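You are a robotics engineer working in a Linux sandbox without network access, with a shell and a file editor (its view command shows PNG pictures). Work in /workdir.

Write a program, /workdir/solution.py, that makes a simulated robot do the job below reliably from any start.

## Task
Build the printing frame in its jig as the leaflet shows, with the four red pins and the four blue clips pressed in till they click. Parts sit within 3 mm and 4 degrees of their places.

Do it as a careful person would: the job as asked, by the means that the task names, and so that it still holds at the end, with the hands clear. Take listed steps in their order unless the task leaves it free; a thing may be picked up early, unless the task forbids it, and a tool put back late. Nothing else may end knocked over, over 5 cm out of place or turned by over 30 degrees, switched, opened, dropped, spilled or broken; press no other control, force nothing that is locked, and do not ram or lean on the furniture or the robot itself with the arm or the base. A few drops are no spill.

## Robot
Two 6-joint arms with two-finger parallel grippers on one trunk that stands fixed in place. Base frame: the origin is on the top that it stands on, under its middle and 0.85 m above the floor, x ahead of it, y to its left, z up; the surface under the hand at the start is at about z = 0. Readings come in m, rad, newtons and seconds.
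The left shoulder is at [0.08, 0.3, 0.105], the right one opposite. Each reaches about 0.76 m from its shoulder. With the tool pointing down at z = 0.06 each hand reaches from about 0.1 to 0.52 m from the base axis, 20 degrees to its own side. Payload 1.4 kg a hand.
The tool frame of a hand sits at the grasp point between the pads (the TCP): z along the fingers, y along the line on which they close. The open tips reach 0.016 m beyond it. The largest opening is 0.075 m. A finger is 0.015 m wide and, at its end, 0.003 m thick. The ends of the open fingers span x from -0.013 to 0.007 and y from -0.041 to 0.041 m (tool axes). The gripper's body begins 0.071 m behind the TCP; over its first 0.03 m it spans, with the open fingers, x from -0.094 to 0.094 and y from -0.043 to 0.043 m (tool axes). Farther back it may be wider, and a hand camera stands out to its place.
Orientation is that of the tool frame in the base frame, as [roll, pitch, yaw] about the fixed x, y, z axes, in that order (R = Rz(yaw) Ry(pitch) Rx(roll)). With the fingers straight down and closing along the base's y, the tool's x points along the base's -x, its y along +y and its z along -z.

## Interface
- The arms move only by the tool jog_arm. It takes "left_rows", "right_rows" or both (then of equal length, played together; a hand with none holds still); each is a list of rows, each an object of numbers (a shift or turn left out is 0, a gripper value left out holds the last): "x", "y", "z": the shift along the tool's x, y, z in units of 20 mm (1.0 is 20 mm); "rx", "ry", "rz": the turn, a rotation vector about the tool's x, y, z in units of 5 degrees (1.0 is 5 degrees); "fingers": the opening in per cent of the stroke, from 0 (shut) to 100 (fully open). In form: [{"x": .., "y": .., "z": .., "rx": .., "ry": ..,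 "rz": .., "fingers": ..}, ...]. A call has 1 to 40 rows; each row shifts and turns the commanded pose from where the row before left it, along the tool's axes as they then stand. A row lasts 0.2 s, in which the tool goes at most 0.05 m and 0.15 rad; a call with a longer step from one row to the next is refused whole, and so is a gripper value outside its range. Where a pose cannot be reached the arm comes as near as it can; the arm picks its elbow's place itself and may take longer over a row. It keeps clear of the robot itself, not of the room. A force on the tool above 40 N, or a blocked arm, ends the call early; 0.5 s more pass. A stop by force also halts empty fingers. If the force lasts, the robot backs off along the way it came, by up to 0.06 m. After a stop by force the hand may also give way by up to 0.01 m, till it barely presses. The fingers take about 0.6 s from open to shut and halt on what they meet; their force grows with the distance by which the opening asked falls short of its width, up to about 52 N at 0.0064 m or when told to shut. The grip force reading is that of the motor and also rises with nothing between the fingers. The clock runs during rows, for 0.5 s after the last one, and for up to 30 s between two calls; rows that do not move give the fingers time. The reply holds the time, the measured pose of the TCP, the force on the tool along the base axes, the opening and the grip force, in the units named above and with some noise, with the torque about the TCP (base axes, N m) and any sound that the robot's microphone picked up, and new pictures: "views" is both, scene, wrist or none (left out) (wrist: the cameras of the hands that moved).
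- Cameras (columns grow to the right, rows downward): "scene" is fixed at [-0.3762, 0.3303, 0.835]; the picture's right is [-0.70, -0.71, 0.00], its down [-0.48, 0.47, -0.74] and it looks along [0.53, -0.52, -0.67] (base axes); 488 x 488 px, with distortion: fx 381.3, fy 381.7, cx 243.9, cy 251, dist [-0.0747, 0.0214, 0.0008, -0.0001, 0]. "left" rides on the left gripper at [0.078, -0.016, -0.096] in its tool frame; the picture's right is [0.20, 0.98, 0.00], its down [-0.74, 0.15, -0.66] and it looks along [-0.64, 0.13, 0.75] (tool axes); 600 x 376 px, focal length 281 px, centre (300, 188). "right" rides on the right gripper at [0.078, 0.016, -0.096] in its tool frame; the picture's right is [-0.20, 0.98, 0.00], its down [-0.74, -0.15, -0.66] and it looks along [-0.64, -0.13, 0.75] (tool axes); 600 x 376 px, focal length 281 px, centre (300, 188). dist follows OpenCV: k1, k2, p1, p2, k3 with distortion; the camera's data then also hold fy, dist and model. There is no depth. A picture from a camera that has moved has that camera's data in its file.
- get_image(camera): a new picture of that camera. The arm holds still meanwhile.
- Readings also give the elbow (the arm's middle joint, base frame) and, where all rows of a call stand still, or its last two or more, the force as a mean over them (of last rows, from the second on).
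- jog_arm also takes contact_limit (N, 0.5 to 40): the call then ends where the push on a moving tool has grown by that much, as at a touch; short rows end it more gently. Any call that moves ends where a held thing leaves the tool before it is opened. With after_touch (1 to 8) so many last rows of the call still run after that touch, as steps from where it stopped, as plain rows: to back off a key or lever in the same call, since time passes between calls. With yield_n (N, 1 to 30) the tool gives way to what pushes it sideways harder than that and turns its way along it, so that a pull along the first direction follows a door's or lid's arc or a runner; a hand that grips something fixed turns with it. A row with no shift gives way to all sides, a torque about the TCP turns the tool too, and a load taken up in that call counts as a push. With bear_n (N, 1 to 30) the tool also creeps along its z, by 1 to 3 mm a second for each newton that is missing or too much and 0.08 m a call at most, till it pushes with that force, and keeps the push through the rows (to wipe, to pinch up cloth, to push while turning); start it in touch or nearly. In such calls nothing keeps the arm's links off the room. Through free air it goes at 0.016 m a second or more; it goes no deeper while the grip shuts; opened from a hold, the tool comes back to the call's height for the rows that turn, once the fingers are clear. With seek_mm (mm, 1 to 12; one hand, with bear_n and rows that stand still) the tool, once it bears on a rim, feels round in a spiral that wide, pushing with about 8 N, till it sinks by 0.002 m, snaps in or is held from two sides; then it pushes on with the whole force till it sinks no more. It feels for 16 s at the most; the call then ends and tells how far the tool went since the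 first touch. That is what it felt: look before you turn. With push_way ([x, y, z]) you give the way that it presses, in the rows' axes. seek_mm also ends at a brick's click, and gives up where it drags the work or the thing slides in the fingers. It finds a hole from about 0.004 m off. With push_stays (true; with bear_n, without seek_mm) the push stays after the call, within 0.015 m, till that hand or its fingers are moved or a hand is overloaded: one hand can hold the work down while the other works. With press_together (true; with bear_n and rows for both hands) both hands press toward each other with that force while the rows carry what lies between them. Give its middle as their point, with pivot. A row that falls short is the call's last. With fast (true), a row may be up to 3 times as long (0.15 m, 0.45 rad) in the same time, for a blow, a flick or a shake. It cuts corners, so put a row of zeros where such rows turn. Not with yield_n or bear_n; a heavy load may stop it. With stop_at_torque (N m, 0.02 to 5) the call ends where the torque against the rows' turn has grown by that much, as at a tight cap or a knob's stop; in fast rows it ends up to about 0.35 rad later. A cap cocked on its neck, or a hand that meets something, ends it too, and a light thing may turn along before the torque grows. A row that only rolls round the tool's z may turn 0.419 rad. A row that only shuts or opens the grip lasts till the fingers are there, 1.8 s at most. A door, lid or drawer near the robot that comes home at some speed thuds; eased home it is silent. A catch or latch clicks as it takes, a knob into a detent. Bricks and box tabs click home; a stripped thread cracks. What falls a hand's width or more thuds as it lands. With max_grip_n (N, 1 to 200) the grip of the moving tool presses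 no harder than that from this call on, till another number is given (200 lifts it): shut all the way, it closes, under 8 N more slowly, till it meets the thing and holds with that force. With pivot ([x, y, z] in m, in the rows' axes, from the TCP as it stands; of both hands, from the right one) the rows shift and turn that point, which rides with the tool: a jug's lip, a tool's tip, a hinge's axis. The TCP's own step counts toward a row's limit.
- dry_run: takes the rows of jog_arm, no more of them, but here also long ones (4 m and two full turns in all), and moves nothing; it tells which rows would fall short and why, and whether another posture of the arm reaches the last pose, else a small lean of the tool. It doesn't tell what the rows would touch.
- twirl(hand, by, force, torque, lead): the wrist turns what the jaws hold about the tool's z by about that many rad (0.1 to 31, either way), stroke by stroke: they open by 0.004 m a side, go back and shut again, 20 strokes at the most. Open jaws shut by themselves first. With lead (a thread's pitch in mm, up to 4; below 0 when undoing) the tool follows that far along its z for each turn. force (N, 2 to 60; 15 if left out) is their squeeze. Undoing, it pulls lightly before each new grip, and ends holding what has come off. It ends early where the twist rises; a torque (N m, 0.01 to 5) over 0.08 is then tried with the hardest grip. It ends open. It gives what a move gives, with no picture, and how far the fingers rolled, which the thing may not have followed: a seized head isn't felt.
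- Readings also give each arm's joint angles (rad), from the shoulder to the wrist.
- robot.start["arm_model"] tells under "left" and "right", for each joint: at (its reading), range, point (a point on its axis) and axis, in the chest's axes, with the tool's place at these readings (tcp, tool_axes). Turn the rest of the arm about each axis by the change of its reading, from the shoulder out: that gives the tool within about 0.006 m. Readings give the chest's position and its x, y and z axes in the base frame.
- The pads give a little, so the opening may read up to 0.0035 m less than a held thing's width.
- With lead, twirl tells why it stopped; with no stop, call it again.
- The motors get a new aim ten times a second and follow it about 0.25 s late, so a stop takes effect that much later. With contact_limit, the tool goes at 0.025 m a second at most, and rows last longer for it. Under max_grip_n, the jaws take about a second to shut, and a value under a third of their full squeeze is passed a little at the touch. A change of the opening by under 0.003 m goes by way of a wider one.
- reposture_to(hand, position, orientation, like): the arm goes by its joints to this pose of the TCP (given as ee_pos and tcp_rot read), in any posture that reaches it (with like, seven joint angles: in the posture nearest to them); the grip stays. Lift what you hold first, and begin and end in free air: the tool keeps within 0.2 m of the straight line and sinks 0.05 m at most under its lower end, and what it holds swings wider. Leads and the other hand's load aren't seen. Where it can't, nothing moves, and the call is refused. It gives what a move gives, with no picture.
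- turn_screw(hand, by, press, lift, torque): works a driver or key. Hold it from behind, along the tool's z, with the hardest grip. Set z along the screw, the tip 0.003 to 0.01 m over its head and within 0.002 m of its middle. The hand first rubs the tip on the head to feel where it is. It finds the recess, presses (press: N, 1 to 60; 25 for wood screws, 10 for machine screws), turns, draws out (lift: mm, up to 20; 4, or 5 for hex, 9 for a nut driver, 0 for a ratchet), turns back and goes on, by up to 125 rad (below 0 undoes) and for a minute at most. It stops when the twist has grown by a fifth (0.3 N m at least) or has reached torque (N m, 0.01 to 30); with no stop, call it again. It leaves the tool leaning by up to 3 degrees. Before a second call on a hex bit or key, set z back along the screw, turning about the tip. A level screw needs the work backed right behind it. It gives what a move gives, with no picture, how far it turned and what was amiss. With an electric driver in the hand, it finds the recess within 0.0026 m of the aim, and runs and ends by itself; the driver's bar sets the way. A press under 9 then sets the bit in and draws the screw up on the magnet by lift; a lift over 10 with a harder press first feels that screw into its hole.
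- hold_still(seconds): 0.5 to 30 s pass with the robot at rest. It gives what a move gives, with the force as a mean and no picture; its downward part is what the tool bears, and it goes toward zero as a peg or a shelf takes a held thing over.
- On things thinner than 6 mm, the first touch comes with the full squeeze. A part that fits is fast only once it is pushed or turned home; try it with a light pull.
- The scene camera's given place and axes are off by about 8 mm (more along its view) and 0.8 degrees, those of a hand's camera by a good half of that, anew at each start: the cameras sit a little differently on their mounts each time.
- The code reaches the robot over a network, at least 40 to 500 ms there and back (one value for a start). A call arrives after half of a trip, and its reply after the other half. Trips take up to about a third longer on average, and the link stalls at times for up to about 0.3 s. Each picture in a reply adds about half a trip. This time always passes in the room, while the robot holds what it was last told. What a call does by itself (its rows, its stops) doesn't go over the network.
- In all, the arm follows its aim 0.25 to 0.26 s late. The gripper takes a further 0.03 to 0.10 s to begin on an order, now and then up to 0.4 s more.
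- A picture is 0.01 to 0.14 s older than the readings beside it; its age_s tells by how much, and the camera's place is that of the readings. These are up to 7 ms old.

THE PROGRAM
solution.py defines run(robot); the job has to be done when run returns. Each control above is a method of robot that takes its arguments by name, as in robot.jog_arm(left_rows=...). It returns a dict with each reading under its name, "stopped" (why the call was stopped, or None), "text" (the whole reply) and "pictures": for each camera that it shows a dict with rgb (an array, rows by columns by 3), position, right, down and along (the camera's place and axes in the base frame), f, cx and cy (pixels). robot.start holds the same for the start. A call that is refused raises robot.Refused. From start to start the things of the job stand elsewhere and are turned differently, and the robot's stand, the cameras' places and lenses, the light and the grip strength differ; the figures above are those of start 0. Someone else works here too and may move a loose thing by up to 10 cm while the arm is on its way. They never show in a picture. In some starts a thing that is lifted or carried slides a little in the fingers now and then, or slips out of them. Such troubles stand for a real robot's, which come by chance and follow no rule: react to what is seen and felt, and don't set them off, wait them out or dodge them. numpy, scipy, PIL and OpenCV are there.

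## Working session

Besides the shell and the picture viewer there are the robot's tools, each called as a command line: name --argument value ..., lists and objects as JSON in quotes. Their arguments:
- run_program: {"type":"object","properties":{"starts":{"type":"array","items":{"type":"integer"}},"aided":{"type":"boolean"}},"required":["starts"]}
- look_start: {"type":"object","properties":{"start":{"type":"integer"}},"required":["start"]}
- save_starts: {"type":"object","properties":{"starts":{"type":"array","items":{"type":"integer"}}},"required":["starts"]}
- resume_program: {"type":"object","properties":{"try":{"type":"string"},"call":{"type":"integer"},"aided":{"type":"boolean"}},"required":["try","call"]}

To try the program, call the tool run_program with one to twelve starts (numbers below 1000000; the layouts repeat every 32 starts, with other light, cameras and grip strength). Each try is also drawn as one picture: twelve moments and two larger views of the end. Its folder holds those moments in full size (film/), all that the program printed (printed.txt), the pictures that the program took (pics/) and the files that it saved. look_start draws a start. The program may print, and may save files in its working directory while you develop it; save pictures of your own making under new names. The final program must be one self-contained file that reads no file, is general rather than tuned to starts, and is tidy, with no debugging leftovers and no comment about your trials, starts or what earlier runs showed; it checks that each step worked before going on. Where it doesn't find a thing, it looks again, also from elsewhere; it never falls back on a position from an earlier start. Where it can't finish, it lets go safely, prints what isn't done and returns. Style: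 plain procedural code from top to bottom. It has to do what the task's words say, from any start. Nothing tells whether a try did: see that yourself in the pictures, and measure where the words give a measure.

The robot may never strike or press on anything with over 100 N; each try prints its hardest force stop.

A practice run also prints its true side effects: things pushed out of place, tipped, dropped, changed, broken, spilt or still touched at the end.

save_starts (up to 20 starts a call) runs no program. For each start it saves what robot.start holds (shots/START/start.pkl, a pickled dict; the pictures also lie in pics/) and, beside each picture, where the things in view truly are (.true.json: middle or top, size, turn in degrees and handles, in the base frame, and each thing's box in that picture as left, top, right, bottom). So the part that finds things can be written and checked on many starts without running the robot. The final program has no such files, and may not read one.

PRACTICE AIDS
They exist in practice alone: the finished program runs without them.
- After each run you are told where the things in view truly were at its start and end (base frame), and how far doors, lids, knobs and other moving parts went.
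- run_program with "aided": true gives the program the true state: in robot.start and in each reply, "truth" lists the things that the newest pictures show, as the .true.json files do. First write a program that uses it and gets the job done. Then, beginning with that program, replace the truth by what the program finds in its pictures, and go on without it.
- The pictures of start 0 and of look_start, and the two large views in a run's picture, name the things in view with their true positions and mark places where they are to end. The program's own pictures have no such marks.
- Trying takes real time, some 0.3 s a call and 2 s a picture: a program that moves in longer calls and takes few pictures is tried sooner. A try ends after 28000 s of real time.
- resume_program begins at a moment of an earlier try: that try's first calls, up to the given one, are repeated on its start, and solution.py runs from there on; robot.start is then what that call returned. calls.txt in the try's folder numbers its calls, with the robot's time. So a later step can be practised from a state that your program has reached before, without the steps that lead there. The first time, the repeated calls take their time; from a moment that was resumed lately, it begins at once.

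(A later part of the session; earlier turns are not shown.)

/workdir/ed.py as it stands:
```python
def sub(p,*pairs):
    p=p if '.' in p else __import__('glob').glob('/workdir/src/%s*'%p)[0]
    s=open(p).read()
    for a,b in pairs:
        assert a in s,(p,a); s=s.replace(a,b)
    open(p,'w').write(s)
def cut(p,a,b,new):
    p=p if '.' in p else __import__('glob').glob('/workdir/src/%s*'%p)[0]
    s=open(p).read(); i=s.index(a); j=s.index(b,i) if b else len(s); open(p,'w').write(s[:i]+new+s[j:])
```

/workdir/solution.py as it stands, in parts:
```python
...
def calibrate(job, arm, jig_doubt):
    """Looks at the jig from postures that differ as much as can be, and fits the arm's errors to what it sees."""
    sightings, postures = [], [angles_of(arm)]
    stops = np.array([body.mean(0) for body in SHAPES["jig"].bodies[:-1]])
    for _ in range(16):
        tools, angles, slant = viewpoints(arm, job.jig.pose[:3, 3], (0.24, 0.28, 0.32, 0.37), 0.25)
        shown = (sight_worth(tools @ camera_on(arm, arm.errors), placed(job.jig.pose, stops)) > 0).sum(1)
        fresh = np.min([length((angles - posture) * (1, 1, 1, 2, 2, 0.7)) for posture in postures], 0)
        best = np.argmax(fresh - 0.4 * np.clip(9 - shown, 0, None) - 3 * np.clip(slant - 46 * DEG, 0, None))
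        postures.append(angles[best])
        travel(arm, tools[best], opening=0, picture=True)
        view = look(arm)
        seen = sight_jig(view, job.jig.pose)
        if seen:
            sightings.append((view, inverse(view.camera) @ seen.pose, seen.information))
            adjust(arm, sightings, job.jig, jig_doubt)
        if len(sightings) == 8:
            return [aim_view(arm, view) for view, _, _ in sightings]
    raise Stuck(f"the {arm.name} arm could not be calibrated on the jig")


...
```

```bash
cd /workdir; cat src/32_search.py; cat src/00_head.py; cat build.py; ls runs 2>/dev/null | tail -5; ls
```

```text
# ---------------------------------------------------------------- searching by colour

CELL = 2.5 * MM
GROUNDS = np.array([4, 18, 38]) * MM


def likeness(view, colour):
    """How well each pixel has a colour, from 0 to 1."""
    hue, leeway, palest, deepest, strength = colour
    hsv = cv2.cvtColor(cv2.GaussianBlur(np.float32(view.rgb), (0, 0), 0.55), cv2.COLOR_RGB2HSV)
    off, saturation = np.abs((hsv[..., 0] - hue + 180) % 360 - 180), hsv[..., 1]
    return np.clip(np.min([2 - 1.5 * off / leeway, 0.5 + (saturation - palest) / 0.1,
                           0.5 + (deepest - saturation) / 0.1, saturation * hsv[..., 2] / strength], 0), 0, 1)


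def unblocked(view):
    """1 where the picture is not taken up by the hand."""
    height, width = view.rgb.shape[:2]
    pixels = np.stack(np.meshgrid(np.arange(2, width, 5), np.arange(2, height, 5)), -1)
    rays = np.c_[(pixels.reshape(-1, 2) - view.centre) / view.focal, np.ones(pixels.size // 2)]
    blocked = hidden(view.camera[:3, 3], placed(view.camera, rays), view.tool, view.hand, 1.5 * MM)
    return cv2.resize(np.uint8(~blocked).reshape(pixels.shape[:2]), (width, height))


def unexplained(view, parts):
    """0 where the picture shows one of these parts, else 1."""
    mask = np.ones(view.rgb.shape[:2], np.float32)
    for body in (placed(part.pose, body) for part in parts for body in part.shape.bodies):
        pixels, depth = project(view, body)
        if depth.min() > 0.03:
            cv2.fillConvexPoly(mask, cv2.convexHull(np.int32(pixels)), 0)
    return cv2.erode(mask, np.ones((5, 5)))


def from_above(views, colour, level, area, known=()):
    """A map of the area at this height: toward 1 where the views show the colour other than on known parts,
    -1 where they do not, 0 if unseen."""
    xs, ys = (np.arange(low, high, CELL) for low, high in area.T)
    points = np.stack(np.meshgrid(xs, ys, [level], indexing="ij"), -1)[:, :, 0]
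    total, weights = np.zeros(points.shape[:2]), np.full(points.shape[:2], 0.02)
    for view in views:
        pixels, depth = project(view, points)
        steepness = (view.camera[2, 3] - level) / length(points - view.camera[:3, 3])
        weight = sample(view.unblocked, pixels) * in_picture(view, pixels, 1) * (depth > 0.03) * steepness ** 4
        total += weight * (2 * sample(likeness(view, colour) * unexplained(view, known), pixels) - 1)
        weights += weight
    return np.float32(total / weights)


def patches_like(ground, area, size, fringe, count):
    """The places (score, x, y, yaw) where the map best shows a rectangle of this size with a bare fringe."""
    half = int((length(size) / 2 + fringe) / CELL) + 1
    offsets = np.stack(np.meshgrid(*[np.arange(-half, half + 1) * CELL] * 2, indexing="ij"), -1)
    yaws = np.linspace(0, np.pi, int(np.clip(3 * (size[0] - size[1]) / CELL / 2, 1, 48)), endpoint=False)
    best, turn = np.full(ground.shape, -1, np.float32), np.zeros(ground.shape)
    for yaw in yaws:
        outside = (np.abs(offsets @ flat_pose(0, 0, 0, yaw)[:2, :2]) - np.array(size) / 2).max(-1)
        inner, outer = outside < 0, (outside > CELL) & (outside < CELL + fringe)
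        kernel = np.float32(inner / inner.sum() - outer / outer.sum()) / 2
        score = cv2.filter2D(ground, -1, kernel, borderType=cv2.BORDER_CONSTANT)
        best, turn = np.maximum(best, score), np.where(score > best, yaw, turn)
    found = []
    for _ in range(count):
        row, column = np.unravel_index(best.argmax(), best.shape)
        found.append((best[row, column], *(area[0] + CELL * np.array([row, column])), turn[row, column]))
        along = 0.4 * (size[0] - size[1]) / CELL * np.array([np.sin(found[-1][3]), np.cos(found[-1][3])])
        ends = [tuple(np.rint((column, row) + side * along).astype(int).tolist()) for side in (1, -1)]
        cv2.line(best, *ends, -1, int(1.3 * size[1] / CELL))
    return found


def best_views(views, part, count):
    """The views of one arm that show most of a part, and largest."""
    points = placed(part.pose, 0.8 * part.shape.corners + 0.2 * part.shape.corners.mean(0))
    worth = []
    for view in views:
        pixels, depth = project(view, points)
        shown = sample(view.unblocked, pixels[None])[0] * in_picture(view, pixels, 3) * (depth > 0.03)
        steepness = view.camera[2, 3] / length(points - view.camera[:3, 3])
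        worth.append((shown * steepness / length(points - view.camera[:3, 3])).mean())
    ranked = [views[k] for k in np.argsort(worth)[::-1] if worth[k] > max(0.3, 0.35 * max(worth))]
    return [view for view in ranked if view.side == ranked[0].side][:count]


def landmark(kind):
    """The point of a part that shows best from above."""
    return np.array([0, 0, 27 * MM]) if kind == "pin" else SHAPES[kind].middle


def ways_to_lie(kind, x, y, yaw, ground, tumbled):
    """Poses in which a part may lie round this point of the map, the likely ones first.
    A bar is taken to be upright unless it may have tumbled."""
    bar_turns = [(roll * DEG, spin) for roll in (0, 90, -90, 45, -45, 180, 140, -140)[:1 + 7 * tumbled] for spin in (0, np.pi)]
    turns = {"long bar": bar_turns, "short bar": bar_turns,
             "clip": [(0, 0), (25 * DEG, 0), (-25 * DEG, 0)],
             "pin": [(0, 0), (np.pi, 0)] + [(roll * DEG, spin * DEG) for roll, step in ((90, 18), (55, 60))
                                            for spin in range(0, 360, step)]}.get(kind, [(0, 0)])
    shape, poses = SHAPES[kind], []
    for roll, spin in turns:
        frame = flat_pose(0, 0, 0, yaw + spin) @ pose(turn=(roll, 0, 0))
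        frame[:2, 3] = np.array([x, y]) - placed(frame, landmark(kind))[:2]
        poses.append(raised(frame, ground - lowest(frame, shape.corners)))
    return poses


def overlap(one, other):
    """Whether two parts would take up the same room."""
    points = placed(inverse(other.pose) @ one.pose, 0.7 * one.shape.corners + 0.3 * one.shape.middle)
    points = np.vstack([points, (points + points[::-1]) / 2, (points + points.mean(0)) / 2])
    return any((points @ walls[:, :3].T + walls[:, 3]).max(1).min() < -2 * MM for walls in other.shape.solids)


def is_good(seen, quality=0.6, hits=15):
    return seen.quality > quality and seen.hits > hits


def credit(kind, seen):
    """A fit's quality, less for a pin that neither stands nor lies."""
    return seen.quality - 0.15 * (kind == "pin" and 0.35 < abs(seen.pose[2, 2]) < 0.94)


def tidied(kind, frame):
    """A roll that is too small to be measured is taken as none, and likewise a pin's tilt from standing or lying.
    A pin's x is taken level, as it is round."""
    if kind != "pin":
        roll, top = np.arctan2(*frame[2, 1:3]), np.array([0, 0, SHAPES[kind].middle[2] * 1.6])
        return frame @ pose(top, (-roll, 0, 0)) @ pose(-top) if abs(roll) < 4 * DEG and kind != "mesh" else frame
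    axis, head = frame[:3, 2], placed(frame, landmark(kind))
    tilt = next((rest for rest in (0, 90.5 * DEG) if abs(tilt_of(frame) - rest) < 4 * DEG), tilt_of(frame))
    return pose(head, (0, 0, np.arctan2(axis[0], -axis[1]) * (tilt > 0))) @ pose(turn=(tilt, 0, 0)) @ pose(-landmark(kind))


def best_fit(kind, views, guesses, doubt, reach, others, enough=0.85):
    """The best fit from several guesses. The two likeliest are fitted anew, a bar also shifted along itself or turned."""
    fits, changes = [], [(0, 0)]
    if "bar" in kind:
        changes += [(9, 0), (-9, 0), (0, 6), (0, -6), (20, 0), (-20, 0), (33, 0), (-33, 0)]
    for _ in range(2):
        for guess in guesses:
            fits.append(fit(SHAPES[kind], views, guess, doubt, reach, others))
            if fits[-1].quality > enough:
                return fits[-1]
        likely = [seen.pose for seen in sorted(fits, key=lambda seen: -seen.hits)[:2] if seen.hits > 6]
        guesses = [frame @ flat_pose(shift * MM, 0, 0, turn * DEG) for shift, turn in changes for frame in likely]
    return max(fits, key=lambda seen: credit(kind, seen))


def locate(kind, views, guesses, others):
    """The best fit to all the views, begun from each of the first few alone."""
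    fits, doubt = [], KINDS[kind].doubt
    for view in views[:3]:
        fits.append(fit(SHAPES[kind], views, best_fit(kind, [view], guesses, doubt, 9, others).pose, doubt, 9, others))
        if credit(kind, fits[-1]) > 0.8:
            break
    return max(fits, key=lambda seen: credit(kind, seen), default=None)


def find_parts(job, views, kind, fallen):
    """New parts of a kind that the views show, the surest first. Fallen ones may have tumbled, or lie on other things."""
    facts, others, spots, found = KINDS[kind], [job.jig, *job.parts], [], []
    support = widened(np.maximum(relief(others), BOARD), 4)
    same_colour = [part for part in job.parts if KINDS[part.kind].colour == facts.colour]
    for ground, level in itertools.product(GROUNDS if fallen else GROUNDS[:1], facts.levels):
        colours = from_above(views, facts.colour, ground + level, WORK_AREA, same_colour)
        spots += [(*spot, ground) for spot in patches_like(colours, WORK_AREA, facts.patch, 6 * MM, 2 * facts.count + 4)]
    for score, x, y, yaw, ground in sorted(spots, reverse=True):
        alike = stock(job, kind) + [part for quality, part in found if quality > 0.8]
        if score < 0.2 or job.arms[0].walls[cells(np.array([x, y]))] > 0.04 or any(
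                length(middle(part)[:2] - (x, y)) < 15 * MM for part in alike):
            continue
        guesses = ways_to_lie(kind, x, y, yaw, ground, tumbled=fallen)
        if clash(support, guesses[0], SHAPES[kind].skin) > -10 * MM:
            seen = locate(kind, best_views(views, new_part(kind, guesses[0]), 4), guesses, others)
            if seen and is_good(seen) and clash(support, seen.pose, SHAPES[kind].skin) > -7 * MM:
                found.append((seen.quality, new_part(kind, tidied(kind, seen.pose))))
    kept = []
    for _, part in sorted(found, key=lambda f: -f[0]):
        if not any(overlap(part, other) for other in kept + others):
            kept.append(part)
    return kept


def board_heights(views):
    """A map of the ground, which is raised where the green boards lie."""
    green = cv2.morphologyEx(np.uint8(from_above(views, GREEN, BOARD, WORK_AREA) > 0.2), cv2.MORPH_OPEN, np.ones((3, 3)))
    green = cv2.morphologyEx(green, cv2.MORPH_CLOSE, np.ones((19, 19)))
    return cv2.resize(np.float32(green * BOARD), MAP_X.shape[::-1], interpolation=cv2.INTER_NEAREST)
"""Builds the printing frame in its jig: long bars, short bars, pins, mesh panel, clips.

The arms' readings are some degrees off, so each arm first calibrates itself and its camera
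on the jig. Parts are found by colour, measured by fitting their edges in the hand cameras,
and measured again in the fingers before they are set down.

Poses are 4 x 4 matrices in the base frame, lengths are in metres unless MM is beside them.
A part's own frame has x along it, y toward its rebate and z up from its underside.
"""
import contextlib
import itertools
from types import SimpleNamespace

import cv2
import numpy as np
from scipy.optimize import linear_sum_assignment
from scipy.spatial import ConvexHull
from scipy.spatial.transform import Rotation

MM = 0.001
DEG = np.pi / 180


class Stuck(Exception):
    """A step failed for good."""


# ---------------------------------------------------------------- poses

def pose(shift=(0, 0, 0), turn=(0, 0, 0)):
    result = np.eye(4)
    result[:3, :3] = cv2.Rodrigues(np.array(turn, float))[0]
    result[:3, 3] = shift
    return result


def flat_pose(x, y, z, yaw=0.0):
    return pose((x, y, z), (0, 0, yaw))


def inverse(frame):
    result = np.eye(4)
    result[:3, :3] = frame[:3, :3].T
    result[:3, 3] = -frame[:3, 3] @ frame[:3, :3]
    return result


def between(start, end):
    """Shift and turn from one pose to another, in the axes of the first."""
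    step = inverse(start) @ end
    return np.r_[step[:3, 3], Rotation.from_matrix(step[:3, :3]).as_rotvec()]


def nudged(frame, step):
    return frame @ pose(step[:3], step[3:6])


def raised(frame, height):
    return pose((0, 0, height)) @ frame


def placed(frame, points):
    """Points of a frame as its parent has them, for one or many poses of the frame."""
    if frame.ndim == 2:
        return np.asarray(points, float) @ frame[:3, :3].T + frame[:3, 3]
    return points @ np.swapaxes(frame[..., :3, :3], -1, -2) + frame[..., None, :3, 3]


def yaw_of(frame):
    return np.arctan2(frame[1, 0], frame[0, 0])


def levelled(frame, height):
    return flat_pose(*frame[:2, 3], height, yaw_of(frame))


def tilt_of(frame):
    return np.arccos(np.clip(frame[2, 2], -1, 1))


def length(vector):
    return np.linalg.norm(vector, axis=-1)


import glob,sys
s='\n\n'.join(open(f).read().rstrip()+'\n' for f in sorted(glob.glob('/workdir/src/[0-8]*.py')))
for f in sys.argv[1:]: s+='\n\n'+open(f).read()
open('/workdir/solution.py','w').write(s); compile(s,'solution.py','exec')
036_start243
036_start244
036_start245
036_start246
036_start247
__pycache__
ba2.py
build.py
dbg.py
dev.py
devrun.py
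e1.py
e2.py
ed.py
errm.py
errm2.py
ev.py
fin.py
g1.pkl
kin.py
lagm.py
lay.py
lay2.py
mem.txt
mont.py
o1.txt
o2.txt
ortho.py
pics
plot.py
pv.py
pw.py
runs
sfm.py
shots
solution.py
src
src_bak1
src_bak2
src_bak3
src_bak4
src_bak5
src_bak6
start0
sv.py
t1.py
t10.py
t11.py
t12.py
t13.py
t14.py
t15.py
t16.py
t17.py
t18.py
t19.py
t2.py
t20.py
t21.py
t22.py
t23.py
t24.py
t25.py
t26.py
t27.py
t28.py
t29.py
t3.py
t30.py
t31.py
t32.py
t33.py
t34.py
t35.py
t36.py
t37.py
t38.py
t39.py
t4.py
t40.py
t41.py
t42.py
t43.py
t44.py
t45.py
t5.py
t6.py
t7.py
t8.py
t9.py
tf.sh
trace.txt
tt.py
v
x1.py
x10.py
x2.py
x3.py
x4.py
x5.py
x6.py
x7.py
x8.py
x9.py
zv.py
```

```bash
cd /workdir; cp -r src src_bak7; python3 - <<'E'
from ed import *
sub('80',("for _ in range(16):\n        if vain_searches","for _ in range(24):\n        if vain_searches"))
E
python3 build.py; grep -n "range(24)" solution.py; wc solution.py; python3 -m pyflakes solution.py 2>&1 | head
```

```text
1910:    for _ in range(24):
 1988 13010 97895 solution.py
python3.13: No module named pyflakes
```

run_program --starts '[259,261,269,273,275,276,248,249]' --aided false

```text
start 259: the program ran to its end; ended at 1444 s after 435 calls; force stops 0; side effects: none; picture: runs/037_start259/film.png
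truly, at the start (base frame, m): long frame bar middle [0.313, -0.563, 0.024], turned 90.0 degrees; short frame bar middle [0.415, -0.355, 0.02], turned -180.0 degrees; long frame bar middle [0.263, -0.46, 0.024], turned 90.0 degrees; short frame bar middle [0.525, -0.412, 0.02], turned 178.0 degrees; yellow mesh panel middle [0.427, 0.145, 0.016], turned -90.0 degrees; red corner pin middle [0.219, 0.219, 0.009], turned 178.0 degrees; blue mesh clip middle [0.548, -0.558, 0.006], turned -124.0 degrees; red corner pin middle [0.531, 0.129, 0.017], turned -22.0 degrees; blue mesh clip middle [0.076, -0.485, 0.005], turned 150.0 degrees; red corner pin middle [0.178, 0.258, 0.017], turned -31.0 degrees; blue mesh clip middle [0.457, -0.606, 0.011], turned 154.0 degrees; red corner pin middle [0.131, -0.133, 0.017], turned -161.0 degrees; blue mesh clip middle [0.6, -0.468, 0.005], turned 25.0 degrees; mesh panel board middle [0.387, 0.145, 0.016], turned -90.0 degrees; front panel of the first station middle [0.127, -0.782, 0.0], its own corners [[0.088, -0.624, 0.0], [0.084, -0.925, 0.0], [0.19, -0.949, 0.0], [0.202, -0.63, 0.0]], 100% lying open; sample screen middle [0.425, 0.47, 0.013], turned -90.0 degrees
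truly, at the end (base frame, m): long frame bar middle [0.397, -0.148, 0.032], turned 91.0 degrees; short frame bar middle [0.311, -0.033, 0.028], turned -180.0 degrees; long frame bar middle [0.227, -0.149, 0.032], turned -90.0 degrees; short frame bar middle [0.313, -0.264, 0.028], turned 0.0 degrees; yellow mesh panel middle [0.312, -0.147, 0.044], turned -90.0 degrees; red corner pin middle [0.398, -0.263, 0.035], turned 25.0 degrees; blue mesh clip middle [0.394, -0.198, 0.045], turned -89.0 degrees; red corner pin middle [0.396, -0.033, 0.035], turned -63.0 degrees; blue mesh clip middle [0.23, -0.199, 0.045], turned -90.0 degrees; red corner pin middle [0.226, -0.034, 0.035], turned 109.0 degrees; blue mesh clip middle [0.229, -0.099, 0.045], turned -90.0 degrees; red corner pin middle [0.228, -0.264, 0.035], turned -160.0 degrees; blue mesh clip middle [0.393, -0.098, 0.045], turned 90.0 degrees; small squeegee middle [0.237, 0.47, 0.034], turned -90.0 degrees; front panel of the first station middle [0.127, -0.782, 0.0], its own corners [[0.088, -0.624, 0.0], [0.084, -0.925, 0.0], [0.19, -0.949, 0.0], [0.202, -0.63, 0.0]], 100% lying open; middle panel of the first station middle [0.29, -0.797, 0.0], its own corners [[0.25, -0.641, 0.0], [0.247, -0.94, 0.0], [0.351, -0.96, 0.0], [0.364, -0.65, 0.0]], 100% lying open
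The frame is built.

start 261: the program ran to its end; ended at 1357 s after 412 calls; force stops 0; side effects: none; picture: runs/037_start261/film.png
truly, at the start (base frame, m): long frame bar middle [0.202, -0.466, 0.024], turned -90.0 degrees; short frame bar middle [0.405, -0.36, 0.02], turned -180.0 degrees; long frame bar middle [0.253, -0.466, 0.024], turned 90.0 degrees; short frame bar middle [0.347, -0.532, 0.02], turned 69.0 degrees; yellow mesh panel middle [0.43, 0.16, 0.016], turned 93.0 degrees; red corner pin middle [0.226, 0.232, 0.017], turned 169.0 degrees; blue mesh clip middle [0.59, -0.458, 0.005], turned -74.0 degrees; red corner pin middle [0.249, 0.06, 0.012], turned 161.0 degrees; blue mesh clip middle [0.138, -0.473, 0.005], turned 82.0 degrees; red corner pin middle [0.189, 0.214, 0.017], turned -65.0 degrees; blue mesh clip middle [0.48, -0.571, 0.013], turned -175.0 degrees; red corner pin middle [0.211, 0.023, 0.017], turned -24.0 degrees; blue mesh clip middle [0.578, -0.547, 0.006], turned 157.0 degrees; mesh panel board middle [0.387, 0.145, 0.016], turned -90.0 degrees; front panel of the first station middle [0.127, -0.782, 0.0], its own corners [[0.088, -0.624, 0.0], [0.084, -0.925, 0.0], [0.19, -0.949, 0.0], [0.202, -0.63, 0.0]], 100% lying open; sample screen middle [0.425, 0.47, 0.013], turned -90.0 degrees
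truly, at the end (base frame, m): long frame bar middle [0.398, -0.149, 0.032], turned 90.0 degrees; short frame bar middle [0.313, -0.034, 0.028], turned 180.0 degrees; long frame bar middle [0.227, -0.149, 0.032], turned -90.0 degrees; short frame bar middle [0.312, -0.265, 0.028], turned 0.0 degrees; yellow mesh panel middle [0.313, -0.148, 0.044], turned 90.0 degrees; red corner pin middle [0.228, -0.034, 0.035], turned 48.0 degrees; red corner pin middle [0.397, -0.264, 0.035], turned -118.0 degrees; blue mesh clip middle [0.23, -0.199, 0.045], turned -90.0 degrees; red corner pin middle [0.398, -0.034, 0.035], turned 34.0 degrees; red corner pin middle [0.227, -0.264, 0.035], turned -6.0 degrees; blue mesh clip middle [0.395, -0.099, 0.045], turned -90.0 degrees; small squeegee middle [0.237, 0.47, 0.034], turned -90.0 degrees; front panel of the first station middle [0.127, -0.782, 0.0], its own corners [[0.088, -0.624, 0.0], [0.084, -0.925, 0.0], [0.19, -0.949, 0.0], [0.202, -0.63, 0.0]], 100% lying open; middle panel of the first station middle [0.29, -0.797, 0.0], its own corners [[0.25, -0.641, 0.0], [0.247, -0.94, 0.0], [0.351, -0.96, 0.0], [0.364, -0.65, 0.0]], 100% lying open; frame bar board middle [0.341, -0.465, 0.004], turned -90.0 degrees; first near wing screw middle [-0.112, -0.796, 0.025], turned to 0.0 degrees (shut 0.0, open 180.0)
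truly, parts that move: first near wing screw turns from 0 (shut) to 180 (open) degrees: 0 at the start, 0 to 0 on the way, 0 at the end
The frame is built.

start 269: the program ran to its end; ended at 2158 s after 478 calls; force stops 0; side effects: none; picture: runs/037_start269/film.png
truly, at the start (base frame, m): long frame bar middle [0.131, -0.514, 0.021], turned 60.0 degrees; short frame bar middle [0.415, -0.355, 0.02], turned -180.0 degrees; long frame bar middle [0.263, -0.46, 0.024], turned 90.0 degrees; short frame bar middle [0.415, -0.419, 0.02], turned 0.0 degrees; yellow mesh panel middle [0.405, 0.119, 0.016], turned -93.0 degrees; red corner pin middle [0.245, 0.219, 0.012], turned 165.0 degrees; blue mesh clip middle [0.312, -0.621, 0.01], turned -86.0 degrees; red corner pin middle [0.247, 0.073, 0.017], turned -107.0 degrees; blue mesh clip middle [0.445, -0.625, 0.005], turned -49.0 degrees; red corner pin middle [0.169, 0.025, 0.017], turned -78.0 degrees; blue mesh clip middle [0.531, -0.598, 0.011], turned -65.0 degrees; red corner pin middle [0.233, 0.113, 0.017], turned 134.0 degrees; blue mesh clip middle [0.54, -0.493, 0.01], turned 46.0 degrees; mesh panel board middle [0.387, 0.145, 0.016], turned -90.0 degrees; sample screen middle [0.425, 0.47, 0.013], turned -90.0 degrees; frame bar board middle [0.351, -0.46, 0.004], turned -90.0 degrees
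truly, at the end (base frame, m): long frame bar middle [0.227, -0.15, 0.032], turned -90.0 degrees; short frame bar middle [0.312, -0.035, 0.028], turned 180.0 degrees; long frame bar middle [0.397, -0.151, 0.032], turned 90.0 degrees; short frame bar middle [0.311, -0.265, 0.028], turned 0.0 degrees; yellow mesh panel middle [0.411, 0.116, 0.016], turned -93.0 degrees; red corner pin middle [0.397, -0.036, 0.035], turned 25.0 degrees; blue mesh clip middle [0.312, -0.621, 0.01], turned -86.0 degrees; red corner pin middle [0.397, -0.266, 0.035], turned -126.0 degrees; blue mesh clip middle [0.445, -0.625, 0.005], turned -49.0 degrees; red corner pin middle [0.226, -0.265, 0.036], turned -82.0 degrees; blue mesh clip middle [0.531, -0.598, 0.011], turned -65.0 degrees; red corner pin middle [0.227, -0.035, 0.035], turned 54.0 degrees; blue mesh clip middle [0.54, -0.493, 0.01], turned 46.0 degrees; small squeegee middle [0.237, 0.47, 0.034], turned -90.0 degrees; front panel of the first station middle [0.127, -0.782, 0.0], its own corners [[0.088, -0.624, 0.0], [0.084, -0.925, 0.0], [0.19, -0.949, 0.0], [0.202, -0.63, 0.0]], 100% lying open; middle panel of the first station middle [0.29, -0.797, 0.0], its own corners [[0.25, -0.641, 0.0], [0.247, -0.94, 0.0], [0.351, -0.96, 0.0], [0.364, -0.65, 0.0]], 100% lying open
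truly, parts that move: first near wing screw turns from 0 (shut) to 180 (open) degrees: 0 at the start, 0 to 0 on the way, 0 at the end; first near register stop slides from -40 (shut) to 40 (open) mm: 0 at the start, 0 to 0 on the way, 0 at the end
Gave up: no loose mesh was found
Not done: 1 x mesh not fitted, 4 x clip not fitted

start 273: the program ran to its end; ended at 1102 s after 387 calls; force stops 0; side effects: none; picture: runs/037_start273/film.png
truly, at the start (base frame, m): long frame bar middle [0.161, -0.61, 0.024], turned -90.0 degrees; short frame bar middle [0.353, -0.502, 0.02], turned -176.0 degrees; long frame bar middle [0.213, -0.61, 0.024], turned 90.0 degrees; short frame bar middle [0.447, -0.578, 0.02], turned 175.0 degrees; yellow mesh panel middle [0.373, 0.001, 0.016], turned 4.0 degrees; red corner pin middle [0.2, 0.008, 0.012], turned 55.0 degrees; blue mesh clip middle [0.086, -0.617, 0.005], turned 144.0 degrees; red corner pin middle [0.146, -0.032, 0.017], turned 151.0 degrees; red corner pin middle [0.355, -0.125, 0.025], turned -38.0 degrees; blue mesh clip middle [0.534, -0.68, 0.006], turned 95.0 degrees; red corner pin middle [0.409, -0.204, 0.017], turned 15.0 degrees; blue mesh clip middle [0.455, -0.653, 0.013], turned 90.0 degrees; sample screen middle [0.375, 0.32, 0.013], turned -90.0 degrees; frame bar board middle [0.301, -0.61, 0.004], turned -90.0 degrees; small squeegee middle [0.187, 0.32, 0.034], turned -90.0 degrees; red ink tub lid middle [0.682, 0.116, 0.106], turned -92.0 degrees
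truly, at the end (base frame, m): long frame bar middle [0.176, -0.3, 0.032], turned -90.0 degrees; short frame bar middle [0.262, -0.184, 0.028], turned 180.0 degrees; long frame bar middle [0.347, -0.3, 0.032], turned 90.0 degrees; short frame bar middle [0.261, -0.415, 0.028], turned 0.0 degrees; yellow mesh panel middle [0.262, -0.301, 0.044], turned -90.0 degrees; red corner pin middle [0.346, -0.415, 0.035], turned -47.0 degrees; blue mesh clip middle [0.179, -0.35, 0.045], turned 90.0 degrees; red corner pin middle [0.176, -0.185, 0.035], turned -151.0 degrees; blue mesh clip middle [0.344, -0.35, 0.045], turned 90.0 degrees; red corner pin middle [0.347, -0.185, 0.035], turned 1.0 degrees; blue mesh clip middle [0.179, -0.25, 0.045], turned 90.0 degrees; red corner pin middle [0.176, -0.415, 0.035], turned 35.0 degrees; blue mesh clip middle [0.344, -0.25, 0.045], turned -90.0 degrees; frame bar board middle [0.301, -0.611, 0.004], turned -90.0 degrees; small squeegee middle [0.187, 0.32, 0.034], turned -90.0 degrees; front panel of the first station middle [0.077, -0.932, 0.0], its own corners [[0.038, -0.774, 0.0], [0.034, -1.075, 0.0], [0.14, -1.099, 0.0], [0.152, -0.78, 0.0]], 100% lying open
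truly, parts that move: first near register stop slides from -40 (shut) to 40 (open) mm: 0 at the start, 0 to 0 on the way, 0 at the end
The frame is built.

start 275: the program ran to its end; ended at 1267 s after 391 calls; force stops 0; side effects: none; picture: runs/037_start275/film.png
truly, at the start (base frame, m): long frame bar middle [0.084, -0.559, 0.021], turned -63.0 degrees; short frame bar middle [0.365, -0.405, 0.02], turned -180.0 degrees; long frame bar middle [0.213, -0.51, 0.024], turned 90.0 degrees; short frame bar middle [0.383, -0.473, 0.02], turned -169.0 degrees; yellow mesh panel middle [0.377, 0.095, 0.016], turned -90.0 degrees; red corner pin middle [0.267, 0.009, 0.025], turned 52.0 degrees; blue mesh clip middle [0.387, -0.639, 0.013], turned -167.0 degrees; red corner pin middle [0.203, -0.023, 0.014], turned 146.0 degrees; blue mesh clip middle [0.525, -0.58, 0.006], turned -178.0 degrees; red corner pin middle [0.43, -0.078, 0.017], turned 54.0 degrees; blue mesh clip middle [0.331, -0.564, 0.013], turned -111.0 degrees; red corner pin middle [0.465, -0.038, 0.017], turned -171.0 degrees; blue mesh clip middle [0.327, -0.666, 0.01], turned 91.0 degrees; sample screen middle [0.375, 0.42, 0.013], turned -90.0 degrees; frame bar board middle [0.301, -0.51, 0.004], turned -90.0 degrees; mesh panel board middle [0.337, 0.095, 0.016], turned -90.0 degrees
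truly, at the end (base frame, m): long frame bar middle [0.347, -0.2, 0.032], turned 90.0 degrees; short frame bar middle [0.261, -0.085, 0.028], turned -180.0 degrees; long frame bar middle [0.177, -0.2, 0.032], turned -90.0 degrees; short frame bar middle [0.262, -0.316, 0.028], turned 0.0 degrees; yellow mesh panel middle [0.262, -0.199, 0.044], turned -90.0 degrees; red corner pin middle [0.347, -0.315, 0.035], turned -87.0 degrees; blue mesh clip middle [0.18, -0.25, 0.045], turned 90.0 degrees; red corner pin middle [0.177, -0.085, 0.035], turned 75.0 degrees; blue mesh clip middle [0.18, -0.15, 0.045], turned 90.0 degrees; red corner pin middle [0.177, -0.315, 0.035], turned 176.0 degrees; blue mesh clip middle [0.344, -0.25, 0.045], turned 91.0 degrees; red corner pin middle [0.346, -0.085, 0.035], turned 171.0 degrees; blue mesh clip middle [0.344, -0.15, 0.045], turned -90.0 degrees; frame bar board middle [0.301, -0.511, 0.004], turned -90.0 degrees; front panel of the first station middle [0.077, -0.832, 0.0], its own corners [[0.038, -0.674, 0.0], [0.034, -0.975, 0.0], [0.14, -0.999, 0.0], [0.152, -0.68, 0.0]], 100% lying open; middle panel of the first station middle [0.24, -0.847, 0.0], its own corners [[0.2, -0.691, 0.0], [0.197, -0.99, 0.0], [0.301, -1.01, 0.0], [0.314, -0.7, 0.0]], 100% lying open
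The frame is built.

start 276: the program ran to its end; ended at 1300 s after 397 calls; force stops 0; side effects: none; picture: runs/037_start276/film.png
truly, at the start (base frame, m): long frame bar middle [0.143, -0.612, 0.024], turned -92.0 degrees; short frame bar middle [0.35, -0.514, 0.02], turned 178.0 degrees; long frame bar middle [0.194, -0.614, 0.024], turned 88.0 degrees; short frame bar middle [0.347, -0.578, 0.02], turned -2.0 degrees; yellow mesh panel middle [0.348, -0.031, 0.016], turned -87.0 degrees; red corner pin middle [0.128, -0.105, 0.017], turned 66.0 degrees; blue mesh clip middle [0.065, -0.606, 0.005], turned 123.0 degrees; red corner pin middle [0.484, -0.039, 0.011], turned 91.0 degrees; blue mesh clip middle [0.299, -0.644, 0.013], turned -8.0 degrees; red corner pin middle [0.187, -0.01, 0.017], turned -122.0 degrees; blue mesh clip middle [0.537, -0.602, 0.005], turned 46.0 degrees; red corner pin middle [0.189, -0.05, 0.017], turned -169.0 degrees; blue mesh clip middle [0.448, -0.642, 0.013], turned -89.0 degrees; sample screen middle [0.375, 0.32, 0.013], turned -90.0 degrees; frame bar board middle [0.282, -0.617, 0.004], turned -92.0 degrees; small squeegee middle [0.187, 0.32, 0.034], turned -90.0 degrees
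truly, at the end (base frame, m): long frame bar middle [0.348, -0.301, 0.032], turned 90.0 degrees; short frame bar middle [0.263, -0.185, 0.028], turned 180.0 degrees; long frame bar middle [0.178, -0.301, 0.032], turned -90.0 degrees; short frame bar middle [0.263, -0.416, 0.028], turned 0.0 degrees; yellow mesh panel middle [0.263, -0.301, 0.044], turned -90.0 degrees; blue mesh clip middle [0.181, -0.351, 0.045], turned 90.0 degrees; red corner pin middle [0.348, -0.186, 0.035], turned -1.0 degrees; blue mesh clip middle [0.181, -0.251, 0.045], turned 89.0 degrees; red corner pin middle [0.178, -0.186, 0.035], turned -122.0 degrees; blue mesh clip middle [0.345, -0.351, 0.045], turned 91.0 degrees; red corner pin middle [0.348, -0.416, 0.035], turned 128.0 degrees; blue mesh clip middle [0.345, -0.251, 0.045], turned 90.0 degrees; frame bar board middle [0.282, -0.617, 0.004], turned -92.0 degrees; small squeegee middle [0.187, 0.32, 0.034], turned -90.0 degrees; front panel of the first station middle [0.077, -0.932, 0.0], its own corners [[0.038, -0.774, 0.0], [0.034, -1.075, 0.0], [0.14, -1.099, 0.0], [0.152, -0.78, 0.0]], 100% lying open; middle panel of the first station middle [0.24, -0.947, 0.0], its own corners [[0.2, -0.791, 0.0], [0.197, -1.09, 0.0], [0.301, -1.11, 0.0], [0.314, -0.8, 0.0]], 100% lying open
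The frame is built.

start 248: the program ran to its end; ended at 1062 s after 375 calls; force stops 0; side effects: none; picture: runs/037_start248/film.png
truly, at the start (base frame, m): long frame bar middle [0.211, -0.36, 0.024], turned -90.0 degrees; short frame bar middle [0.415, -0.255, 0.02], turned 180.0 degrees; long frame bar middle [0.263, -0.36, 0.024], turned 90.0 degrees; short frame bar middle [0.415, -0.319, 0.02], turned 0.0 degrees; yellow mesh panel middle [0.427, 0.245, 0.016], turned -90.0 degrees; red corner pin middle [0.222, 0.329, 0.017], turned 17.0 degrees; blue mesh clip middle [0.32, -0.478, 0.013], turned 143.0 degrees; red corner pin middle [0.528, 0.05, 0.017], turned 67.0 degrees; blue mesh clip middle [0.432, -0.491, 0.013], turned -175.0 degrees; red corner pin middle [0.193, 0.218, 0.017], turned -100.0 degrees; blue mesh clip middle [0.342, -0.376, 0.013], turned 159.0 degrees; red corner pin middle [0.454, 0.096, 0.017], turned -61.0 degrees; blue mesh clip middle [0.497, -0.384, 0.013], turned -123.0 degrees; mesh panel board middle [0.387, 0.245, 0.016], turned -90.0 degrees; front panel of the first station middle [0.127, -0.682, 0.0], its own corners [[0.088, -0.524, 0.0], [0.084, -0.825, 0.0], [0.19, -0.849, 0.0], [0.202, -0.53, 0.0]], 100% lying open; middle panel of the first station middle [0.29, -0.697, 0.0], its own corners [[0.25, -0.541, 0.0], [0.247, -0.84, 0.0], [0.351, -0.86, 0.0], [0.364, -0.55, 0.0]], 100% lying open
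truly, at the end (base frame, m): long frame bar middle [0.397, -0.05, 0.032], turned 90.0 degrees; short frame bar middle [0.312, 0.066, 0.028], turned 180.0 degrees; long frame bar middle [0.227, -0.05, 0.032], turned -90.0 degrees; short frame bar middle [0.312, -0.165, 0.028], turned 0.0 degrees; yellow mesh panel middle [0.311, -0.049, 0.044], turned -90.0 degrees; red corner pin middle [0.227, 0.065, 0.035], turned -63.0 degrees; blue mesh clip middle [0.23, 0.0, 0.045], turned -90.0 degrees; red corner pin middle [0.227, -0.165, 0.035], turned 28.0 degrees; blue mesh clip middle [0.394, 0.0, 0.045], turned -90.0 degrees; red corner pin middle [0.397, -0.165, 0.035], turned -159.0 degrees; blue mesh clip middle [0.394, -0.1, 0.045], turned -90.0 degrees; red corner pin middle [0.397, 0.065, 0.036], turned -102.0 degrees; blue mesh clip middle [0.23, -0.1, 0.045], turned -90.0 degrees; small squeegee middle [0.237, 0.57, 0.034], turned -90.0 degrees; front panel of the first station middle [0.127, -0.682, 0.0], its own corners [[0.088, -0.524, 0.0], [0.084, -0.825, 0.0], [0.19, -0.849, 0.0], [0.202, -0.53, 0.0]], 100% lying open; middle panel of the first station middle [0.29, -0.697, 0.0], its own corners [[0.25, -0.541, 0.0], [0.247, -0.84, 0.0], [0.351, -0.86, 0.0], [0.364, -0.55, 0.0]], 100% lying open
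The frame is built.

start 249: the program ran to its end; ended at 1271 s after 418 calls; force stops 0; side effects: none; picture: runs/037_start249/film.png
truly, at the start (base frame, m): long frame bar middle [0.211, -0.46, 0.024], turned -90.0 degrees; short frame bar middle [0.429, -0.348, 0.02], turned -176.0 degrees; long frame bar middle [0.276, -0.472, 0.024], turned -95.0 degrees; short frame bar middle [0.497, -0.169, 0.012], turned 75.0 degrees; yellow mesh panel middle [0.427, 0.145, 0.016], turned -90.0 degrees; blue mesh clip middle [0.118, -0.486, 0.005], turned -73.0 degrees; red corner pin middle [0.509, 0.013, 0.017], turned 67.0 degrees; blue mesh clip middle [0.436, -0.459, 0.013], turned 2.0 degrees; red corner pin middle [0.505, -0.036, 0.017], turned -4.0 degrees; blue mesh clip middle [0.394, -0.591, 0.013], turned -11.0 degrees; red corner pin middle [0.312, 0.125, 0.025], turned 129.0 degrees; blue mesh clip middle [0.635, -0.465, 0.005], turned 153.0 degrees; mesh panel board middle [0.387, 0.145, 0.016], turned -90.0 degrees; front panel of the first station middle [0.127, -0.782, 0.0], its own corners [[0.088, -0.624, 0.0], [0.084, -0.925, 0.0], [0.19, -0.949, 0.0], [0.202, -0.63, 0.0]], 100% lying open; sample screen middle [0.425, 0.47, 0.013], turned -90.0 degrees; middle panel of the first station middle [0.29, -0.797, 0.0], its own corners [[0.25, -0.641, 0.0], [0.247, -0.94, 0.0], [0.351, -0.96, 0.0], [0.364, -0.65, 0.0]], 100% lying open
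truly, at the end (base frame, m): long frame bar middle [0.398, -0.15, 0.032], turned 90.0 degrees; short frame bar middle [0.313, -0.034, 0.028], turned 180.0 degrees; long frame bar middle [0.227, -0.149, 0.032], turned -90.0 degrees; short frame bar middle [0.312, -0.265, 0.028], turned 0.0 degrees; yellow mesh panel middle [0.312, -0.148, 0.044], turned -90.0 degrees; red corner pin middle [0.227, -0.034, 0.035], turned -111.0 degrees; blue mesh clip middle [0.23, -0.099, 0.045], turned 90.0 degrees; red corner pin middle [0.398, -0.035, 0.035], turned -73.0 degrees; blue mesh clip middle [0.395, -0.2, 0.045], turned 90.0 degrees; red corner pin middle [0.227, -0.264, 0.035], turned 56.0 degrees; blue mesh clip middle [0.23, -0.199, 0.045], turned 90.0 degrees; red corner pin middle [0.397, -0.265, 0.035], turned 106.0 degrees; blue mesh clip middle [0.395, -0.1, 0.045], turned -90.0 degrees; small squeegee middle [0.237, 0.47, 0.034], turned -90.0 degrees; front panel of the first station middle [0.127, -0.782, 0.0], its own corners [[0.088, -0.624, 0.0], [0.084, -0.925, 0.0], [0.19, -0.949, 0.0], [0.202, -0.63, 0.0]], 100% lying open; middle panel of the first station middle [0.29, -0.797, 0.0], its own corners [[0.25, -0.641, 0.0], [0.247, -0.94, 0.0], [0.351, -0.96, 0.0], [0.364, -0.65, 0.0]], 100% lying open
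truly, parts that move: first near register stop slides from -40 (shut) to 40 (open) mm: 0 at the start, 0 to 0 on the way, 0 at the end; first near wing screw turns from 0 (shut) to 180 (open) degrees: 0 at the start, 0 to 0 on the way, 0 at the end
The frame is built.
```

View /workdir/runs/037_start269/film.png

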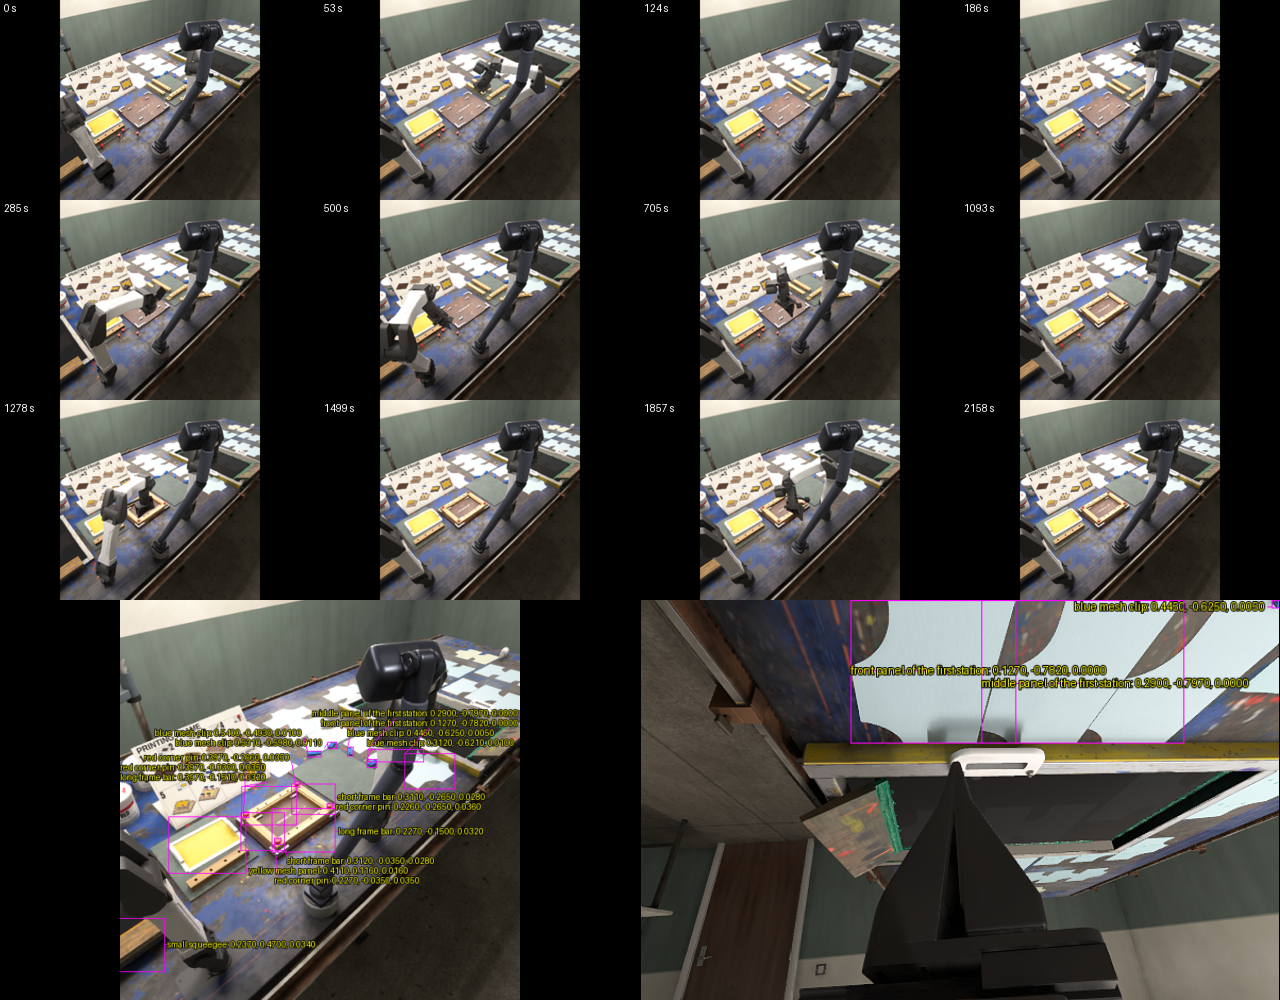

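```bash
cd /workdir; ls runs/037_start269; ls runs/037_start269/pics | wc -l; ls runs/037_start269/pics | grep png | tail -90 | tr '\n' ' '; tail -170 runs/037_start269/calls.txt | cut -c1-150 | head -120; cat pw.py
```

```text
calls.txt
film
film.png
pics
printed.txt
solution.py
406
267_right.png 272_right.png 273_right.png 274_right.png 281_right.png 286_right.png 287_right.png 288_right.png 289_right.png 295_left.png 302_left.png 304_left.png 305_left.png 314_left.png 317_left.png 319_left.png 320_left.png 331_right.png 332_right.png 333_right.png 339_left.png 349_left.png 350_left.png 351_left.png 363_left.png 370_left.png 372_left.png 382_right.png 385_left.png 388_right.png 389_right.png 391_right.png 394_left.png 397_right.png 398_right.png 400_right.png 401_right.png 407_left.png 411_right.png 412_right.png 413_right.png 415_right.png 416_right.png 420_left.png 423_right.png 427_left.png 431_right.png 436_left.png 441_right.png 442_right.png 443_right.png 444_right.png 445_right.png 447_right.png 448_right.png 453_left.png 454_left.png 457_right.png 458_right.png 459_right.png 460_right.png 461_right.png 463_right.png 464_right.png 470_left.png 472_left.png 476_right.png 478_right.png 480_right.png 482_right.png 483_right.png 489_left.png 490_left.png 495_right.png 496_right.png 500_left.png 503_right.png 505_right.png 508_left.png 511_right.png 512_right.png 514_right.png 516_right.png 517_right.png 523_left.png 527_right.png 528_right.png 532_left.png 533_left.png 537_right.png 309 1259.4 s jog_arm
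310 1262.3 s jog_arm
311 1263.8 s jog_arm
312 1265.5 s jog_arm
313 1266.4 s jog_arm
314 1268.1 s jog_arm
315 1269.6 s jog_arm
316 1271.1 s jog_arm
317 1272.6 s jog_arm
318 1274.3 s jog_arm
319 1275.4 s jog_arm
320 1277.9 s jog_arm
321 1280.7 s jog_arm
322 1282.3 s jog_arm
323 1283.6 s jog_arm
324 1285.3 s jog_arm
325 1286.8 s jog_arm
326 1288.5 s jog_arm
327 1291.2 s jog_arm
328 1300.2 s jog_arm
329 1303.1 s jog_arm
330 1304.0 s reposture_to
331 1310.3 s jog_arm
332 1318.1 s jog_arm
333 1319.1 s reposture_to
334 1326.2 s jog_arm
335 1334.8 s jog_arm
336 1335.7 s reposture_to
337 1341.5 s jog_arm
338 1348.8 s jog_arm
339 1358.8 s jog_arm
340 1367.1 s jog_arm
341 1368.0 s reposture_to
342 1372.8 s jog_arm
343 1378.9 s jog_arm
344 1379.8 s reposture_to
345 1386.0 s jog_arm
346 1393.1 s jog_arm
347 1403.1 s jog_arm
348 1407.4 s jog_arm
349 1413.7 s jog_arm
350 1423.7 s jog_arm
351 1425.0 s jog_arm
352 1425.9 s reposture_to
353 1434.7 s jog_arm
354 1437.0 s jog_arm
355 1447.1 s jog_arm
356 1449.4 s jog_arm
357 1450.3 s reposture_to
358 1456.5 s jog_arm
359 1465.2 s jog_arm
360 1471.9 s jog_arm
361 1482.1 s jog_arm
362 1486.8 s jog_arm
363 1492.6 s jog_arm
364 1498.8 s jog_arm
365 1499.7 s reposture_to
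366 1505.8 s jog_arm
367 1513.3 s jog_arm
368 1514.2 s reposture_to
369 1521.0 s jog_arm
370 1529.0 s jog_arm
371 1529.9 s reposture_to
372 1538.6 s jog_arm
373 1540.5 s jog_arm
374 1550.7 s jog_arm
375 1552.6 s jog_arm
376 1553.5 s reposture_to
377 1560.8 s jog_arm
378 1568.9 s jog_arm
379 1569.8 s reposture_to
380 1578.6 s jog_arm
381 1581.7 s jog_arm
382 1591.8 s jog_arm
383 1594.9 s jog_arm
384 1595.8 s reposture_to
385 1604.6 s jog_arm
386 1606.2 s jog_arm
387 1615.7 s jog_arm
388 1622.1 s jog_arm
389 1627.0 s jog_arm
390 1636.1 s jog_arm
391 1646.4 s jog_arm
392 1647.5 s jog_arm
393 1657.0 s jog_arm
394 1665.7 s jog_arm
395 1666.6 s reposture_to
396 1675.4 s jog_arm
397 1676.7 s jog_arm
398 1682.4 s jog_arm
399 1690.5 s jog_arm
400 1691.4 s reposture_to
401 1698.4 s jog_arm
402 1707.8 s jog_arm
403 1712.7 s jog_arm
404 1720.2 s jog_arm
405 1728.6 s jog_arm
406 1738.8 s jog_arm
407 1740.7 s jog_arm
408 1748.7 s jog_arm
409 1758.8 s jog_arm
410 1762.9 s jog_arm
411 1763.8 s reposture_to
412 1772.6 s jog_arm
413 1773.7 s jog_arm
414 1783.8 s jog_arm
415 1785.0 s jog_arm
416 1795.2 s jog_arm
417 1799.5 s jog_arm
418 1800.4 s reposture_to
419 1807.8 s jog_arm
420 1817.8 s jog_arm
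421 1821.9 s jog_arm
422 1832.0 s jog_arm
423 1835.9 s jog_arm
424 1845.9 s jog_arm
425 1848.9 s jog_arm
426 1857.3 s jog_arm
427 1867.4 s jog_arm
428 1868.5 s jog_arm
# pw.py RUN n,n,... : wrist pictures by file number -> v/a.png
import sys,glob,cv2,numpy as np
run=glob.glob('runs/*'+sys.argv[1])[0]
ims=[]
for c in sys.argv[2].split(','):
    f=glob.glob(run+'/pics/%03d_*.png'%int(c))[0]
    im=cv2.imread(f); cv2.putText(im,c,(5,25),0,.8,(0,255,0),2); ims.append(im)
if len(ims)%2: ims.append(ims[0]*0)
cv2.imwrite('v/a.png',np.vstack([np.hstack(ims[i:i+2]) for i in range(0,len(ims),2)]))
```

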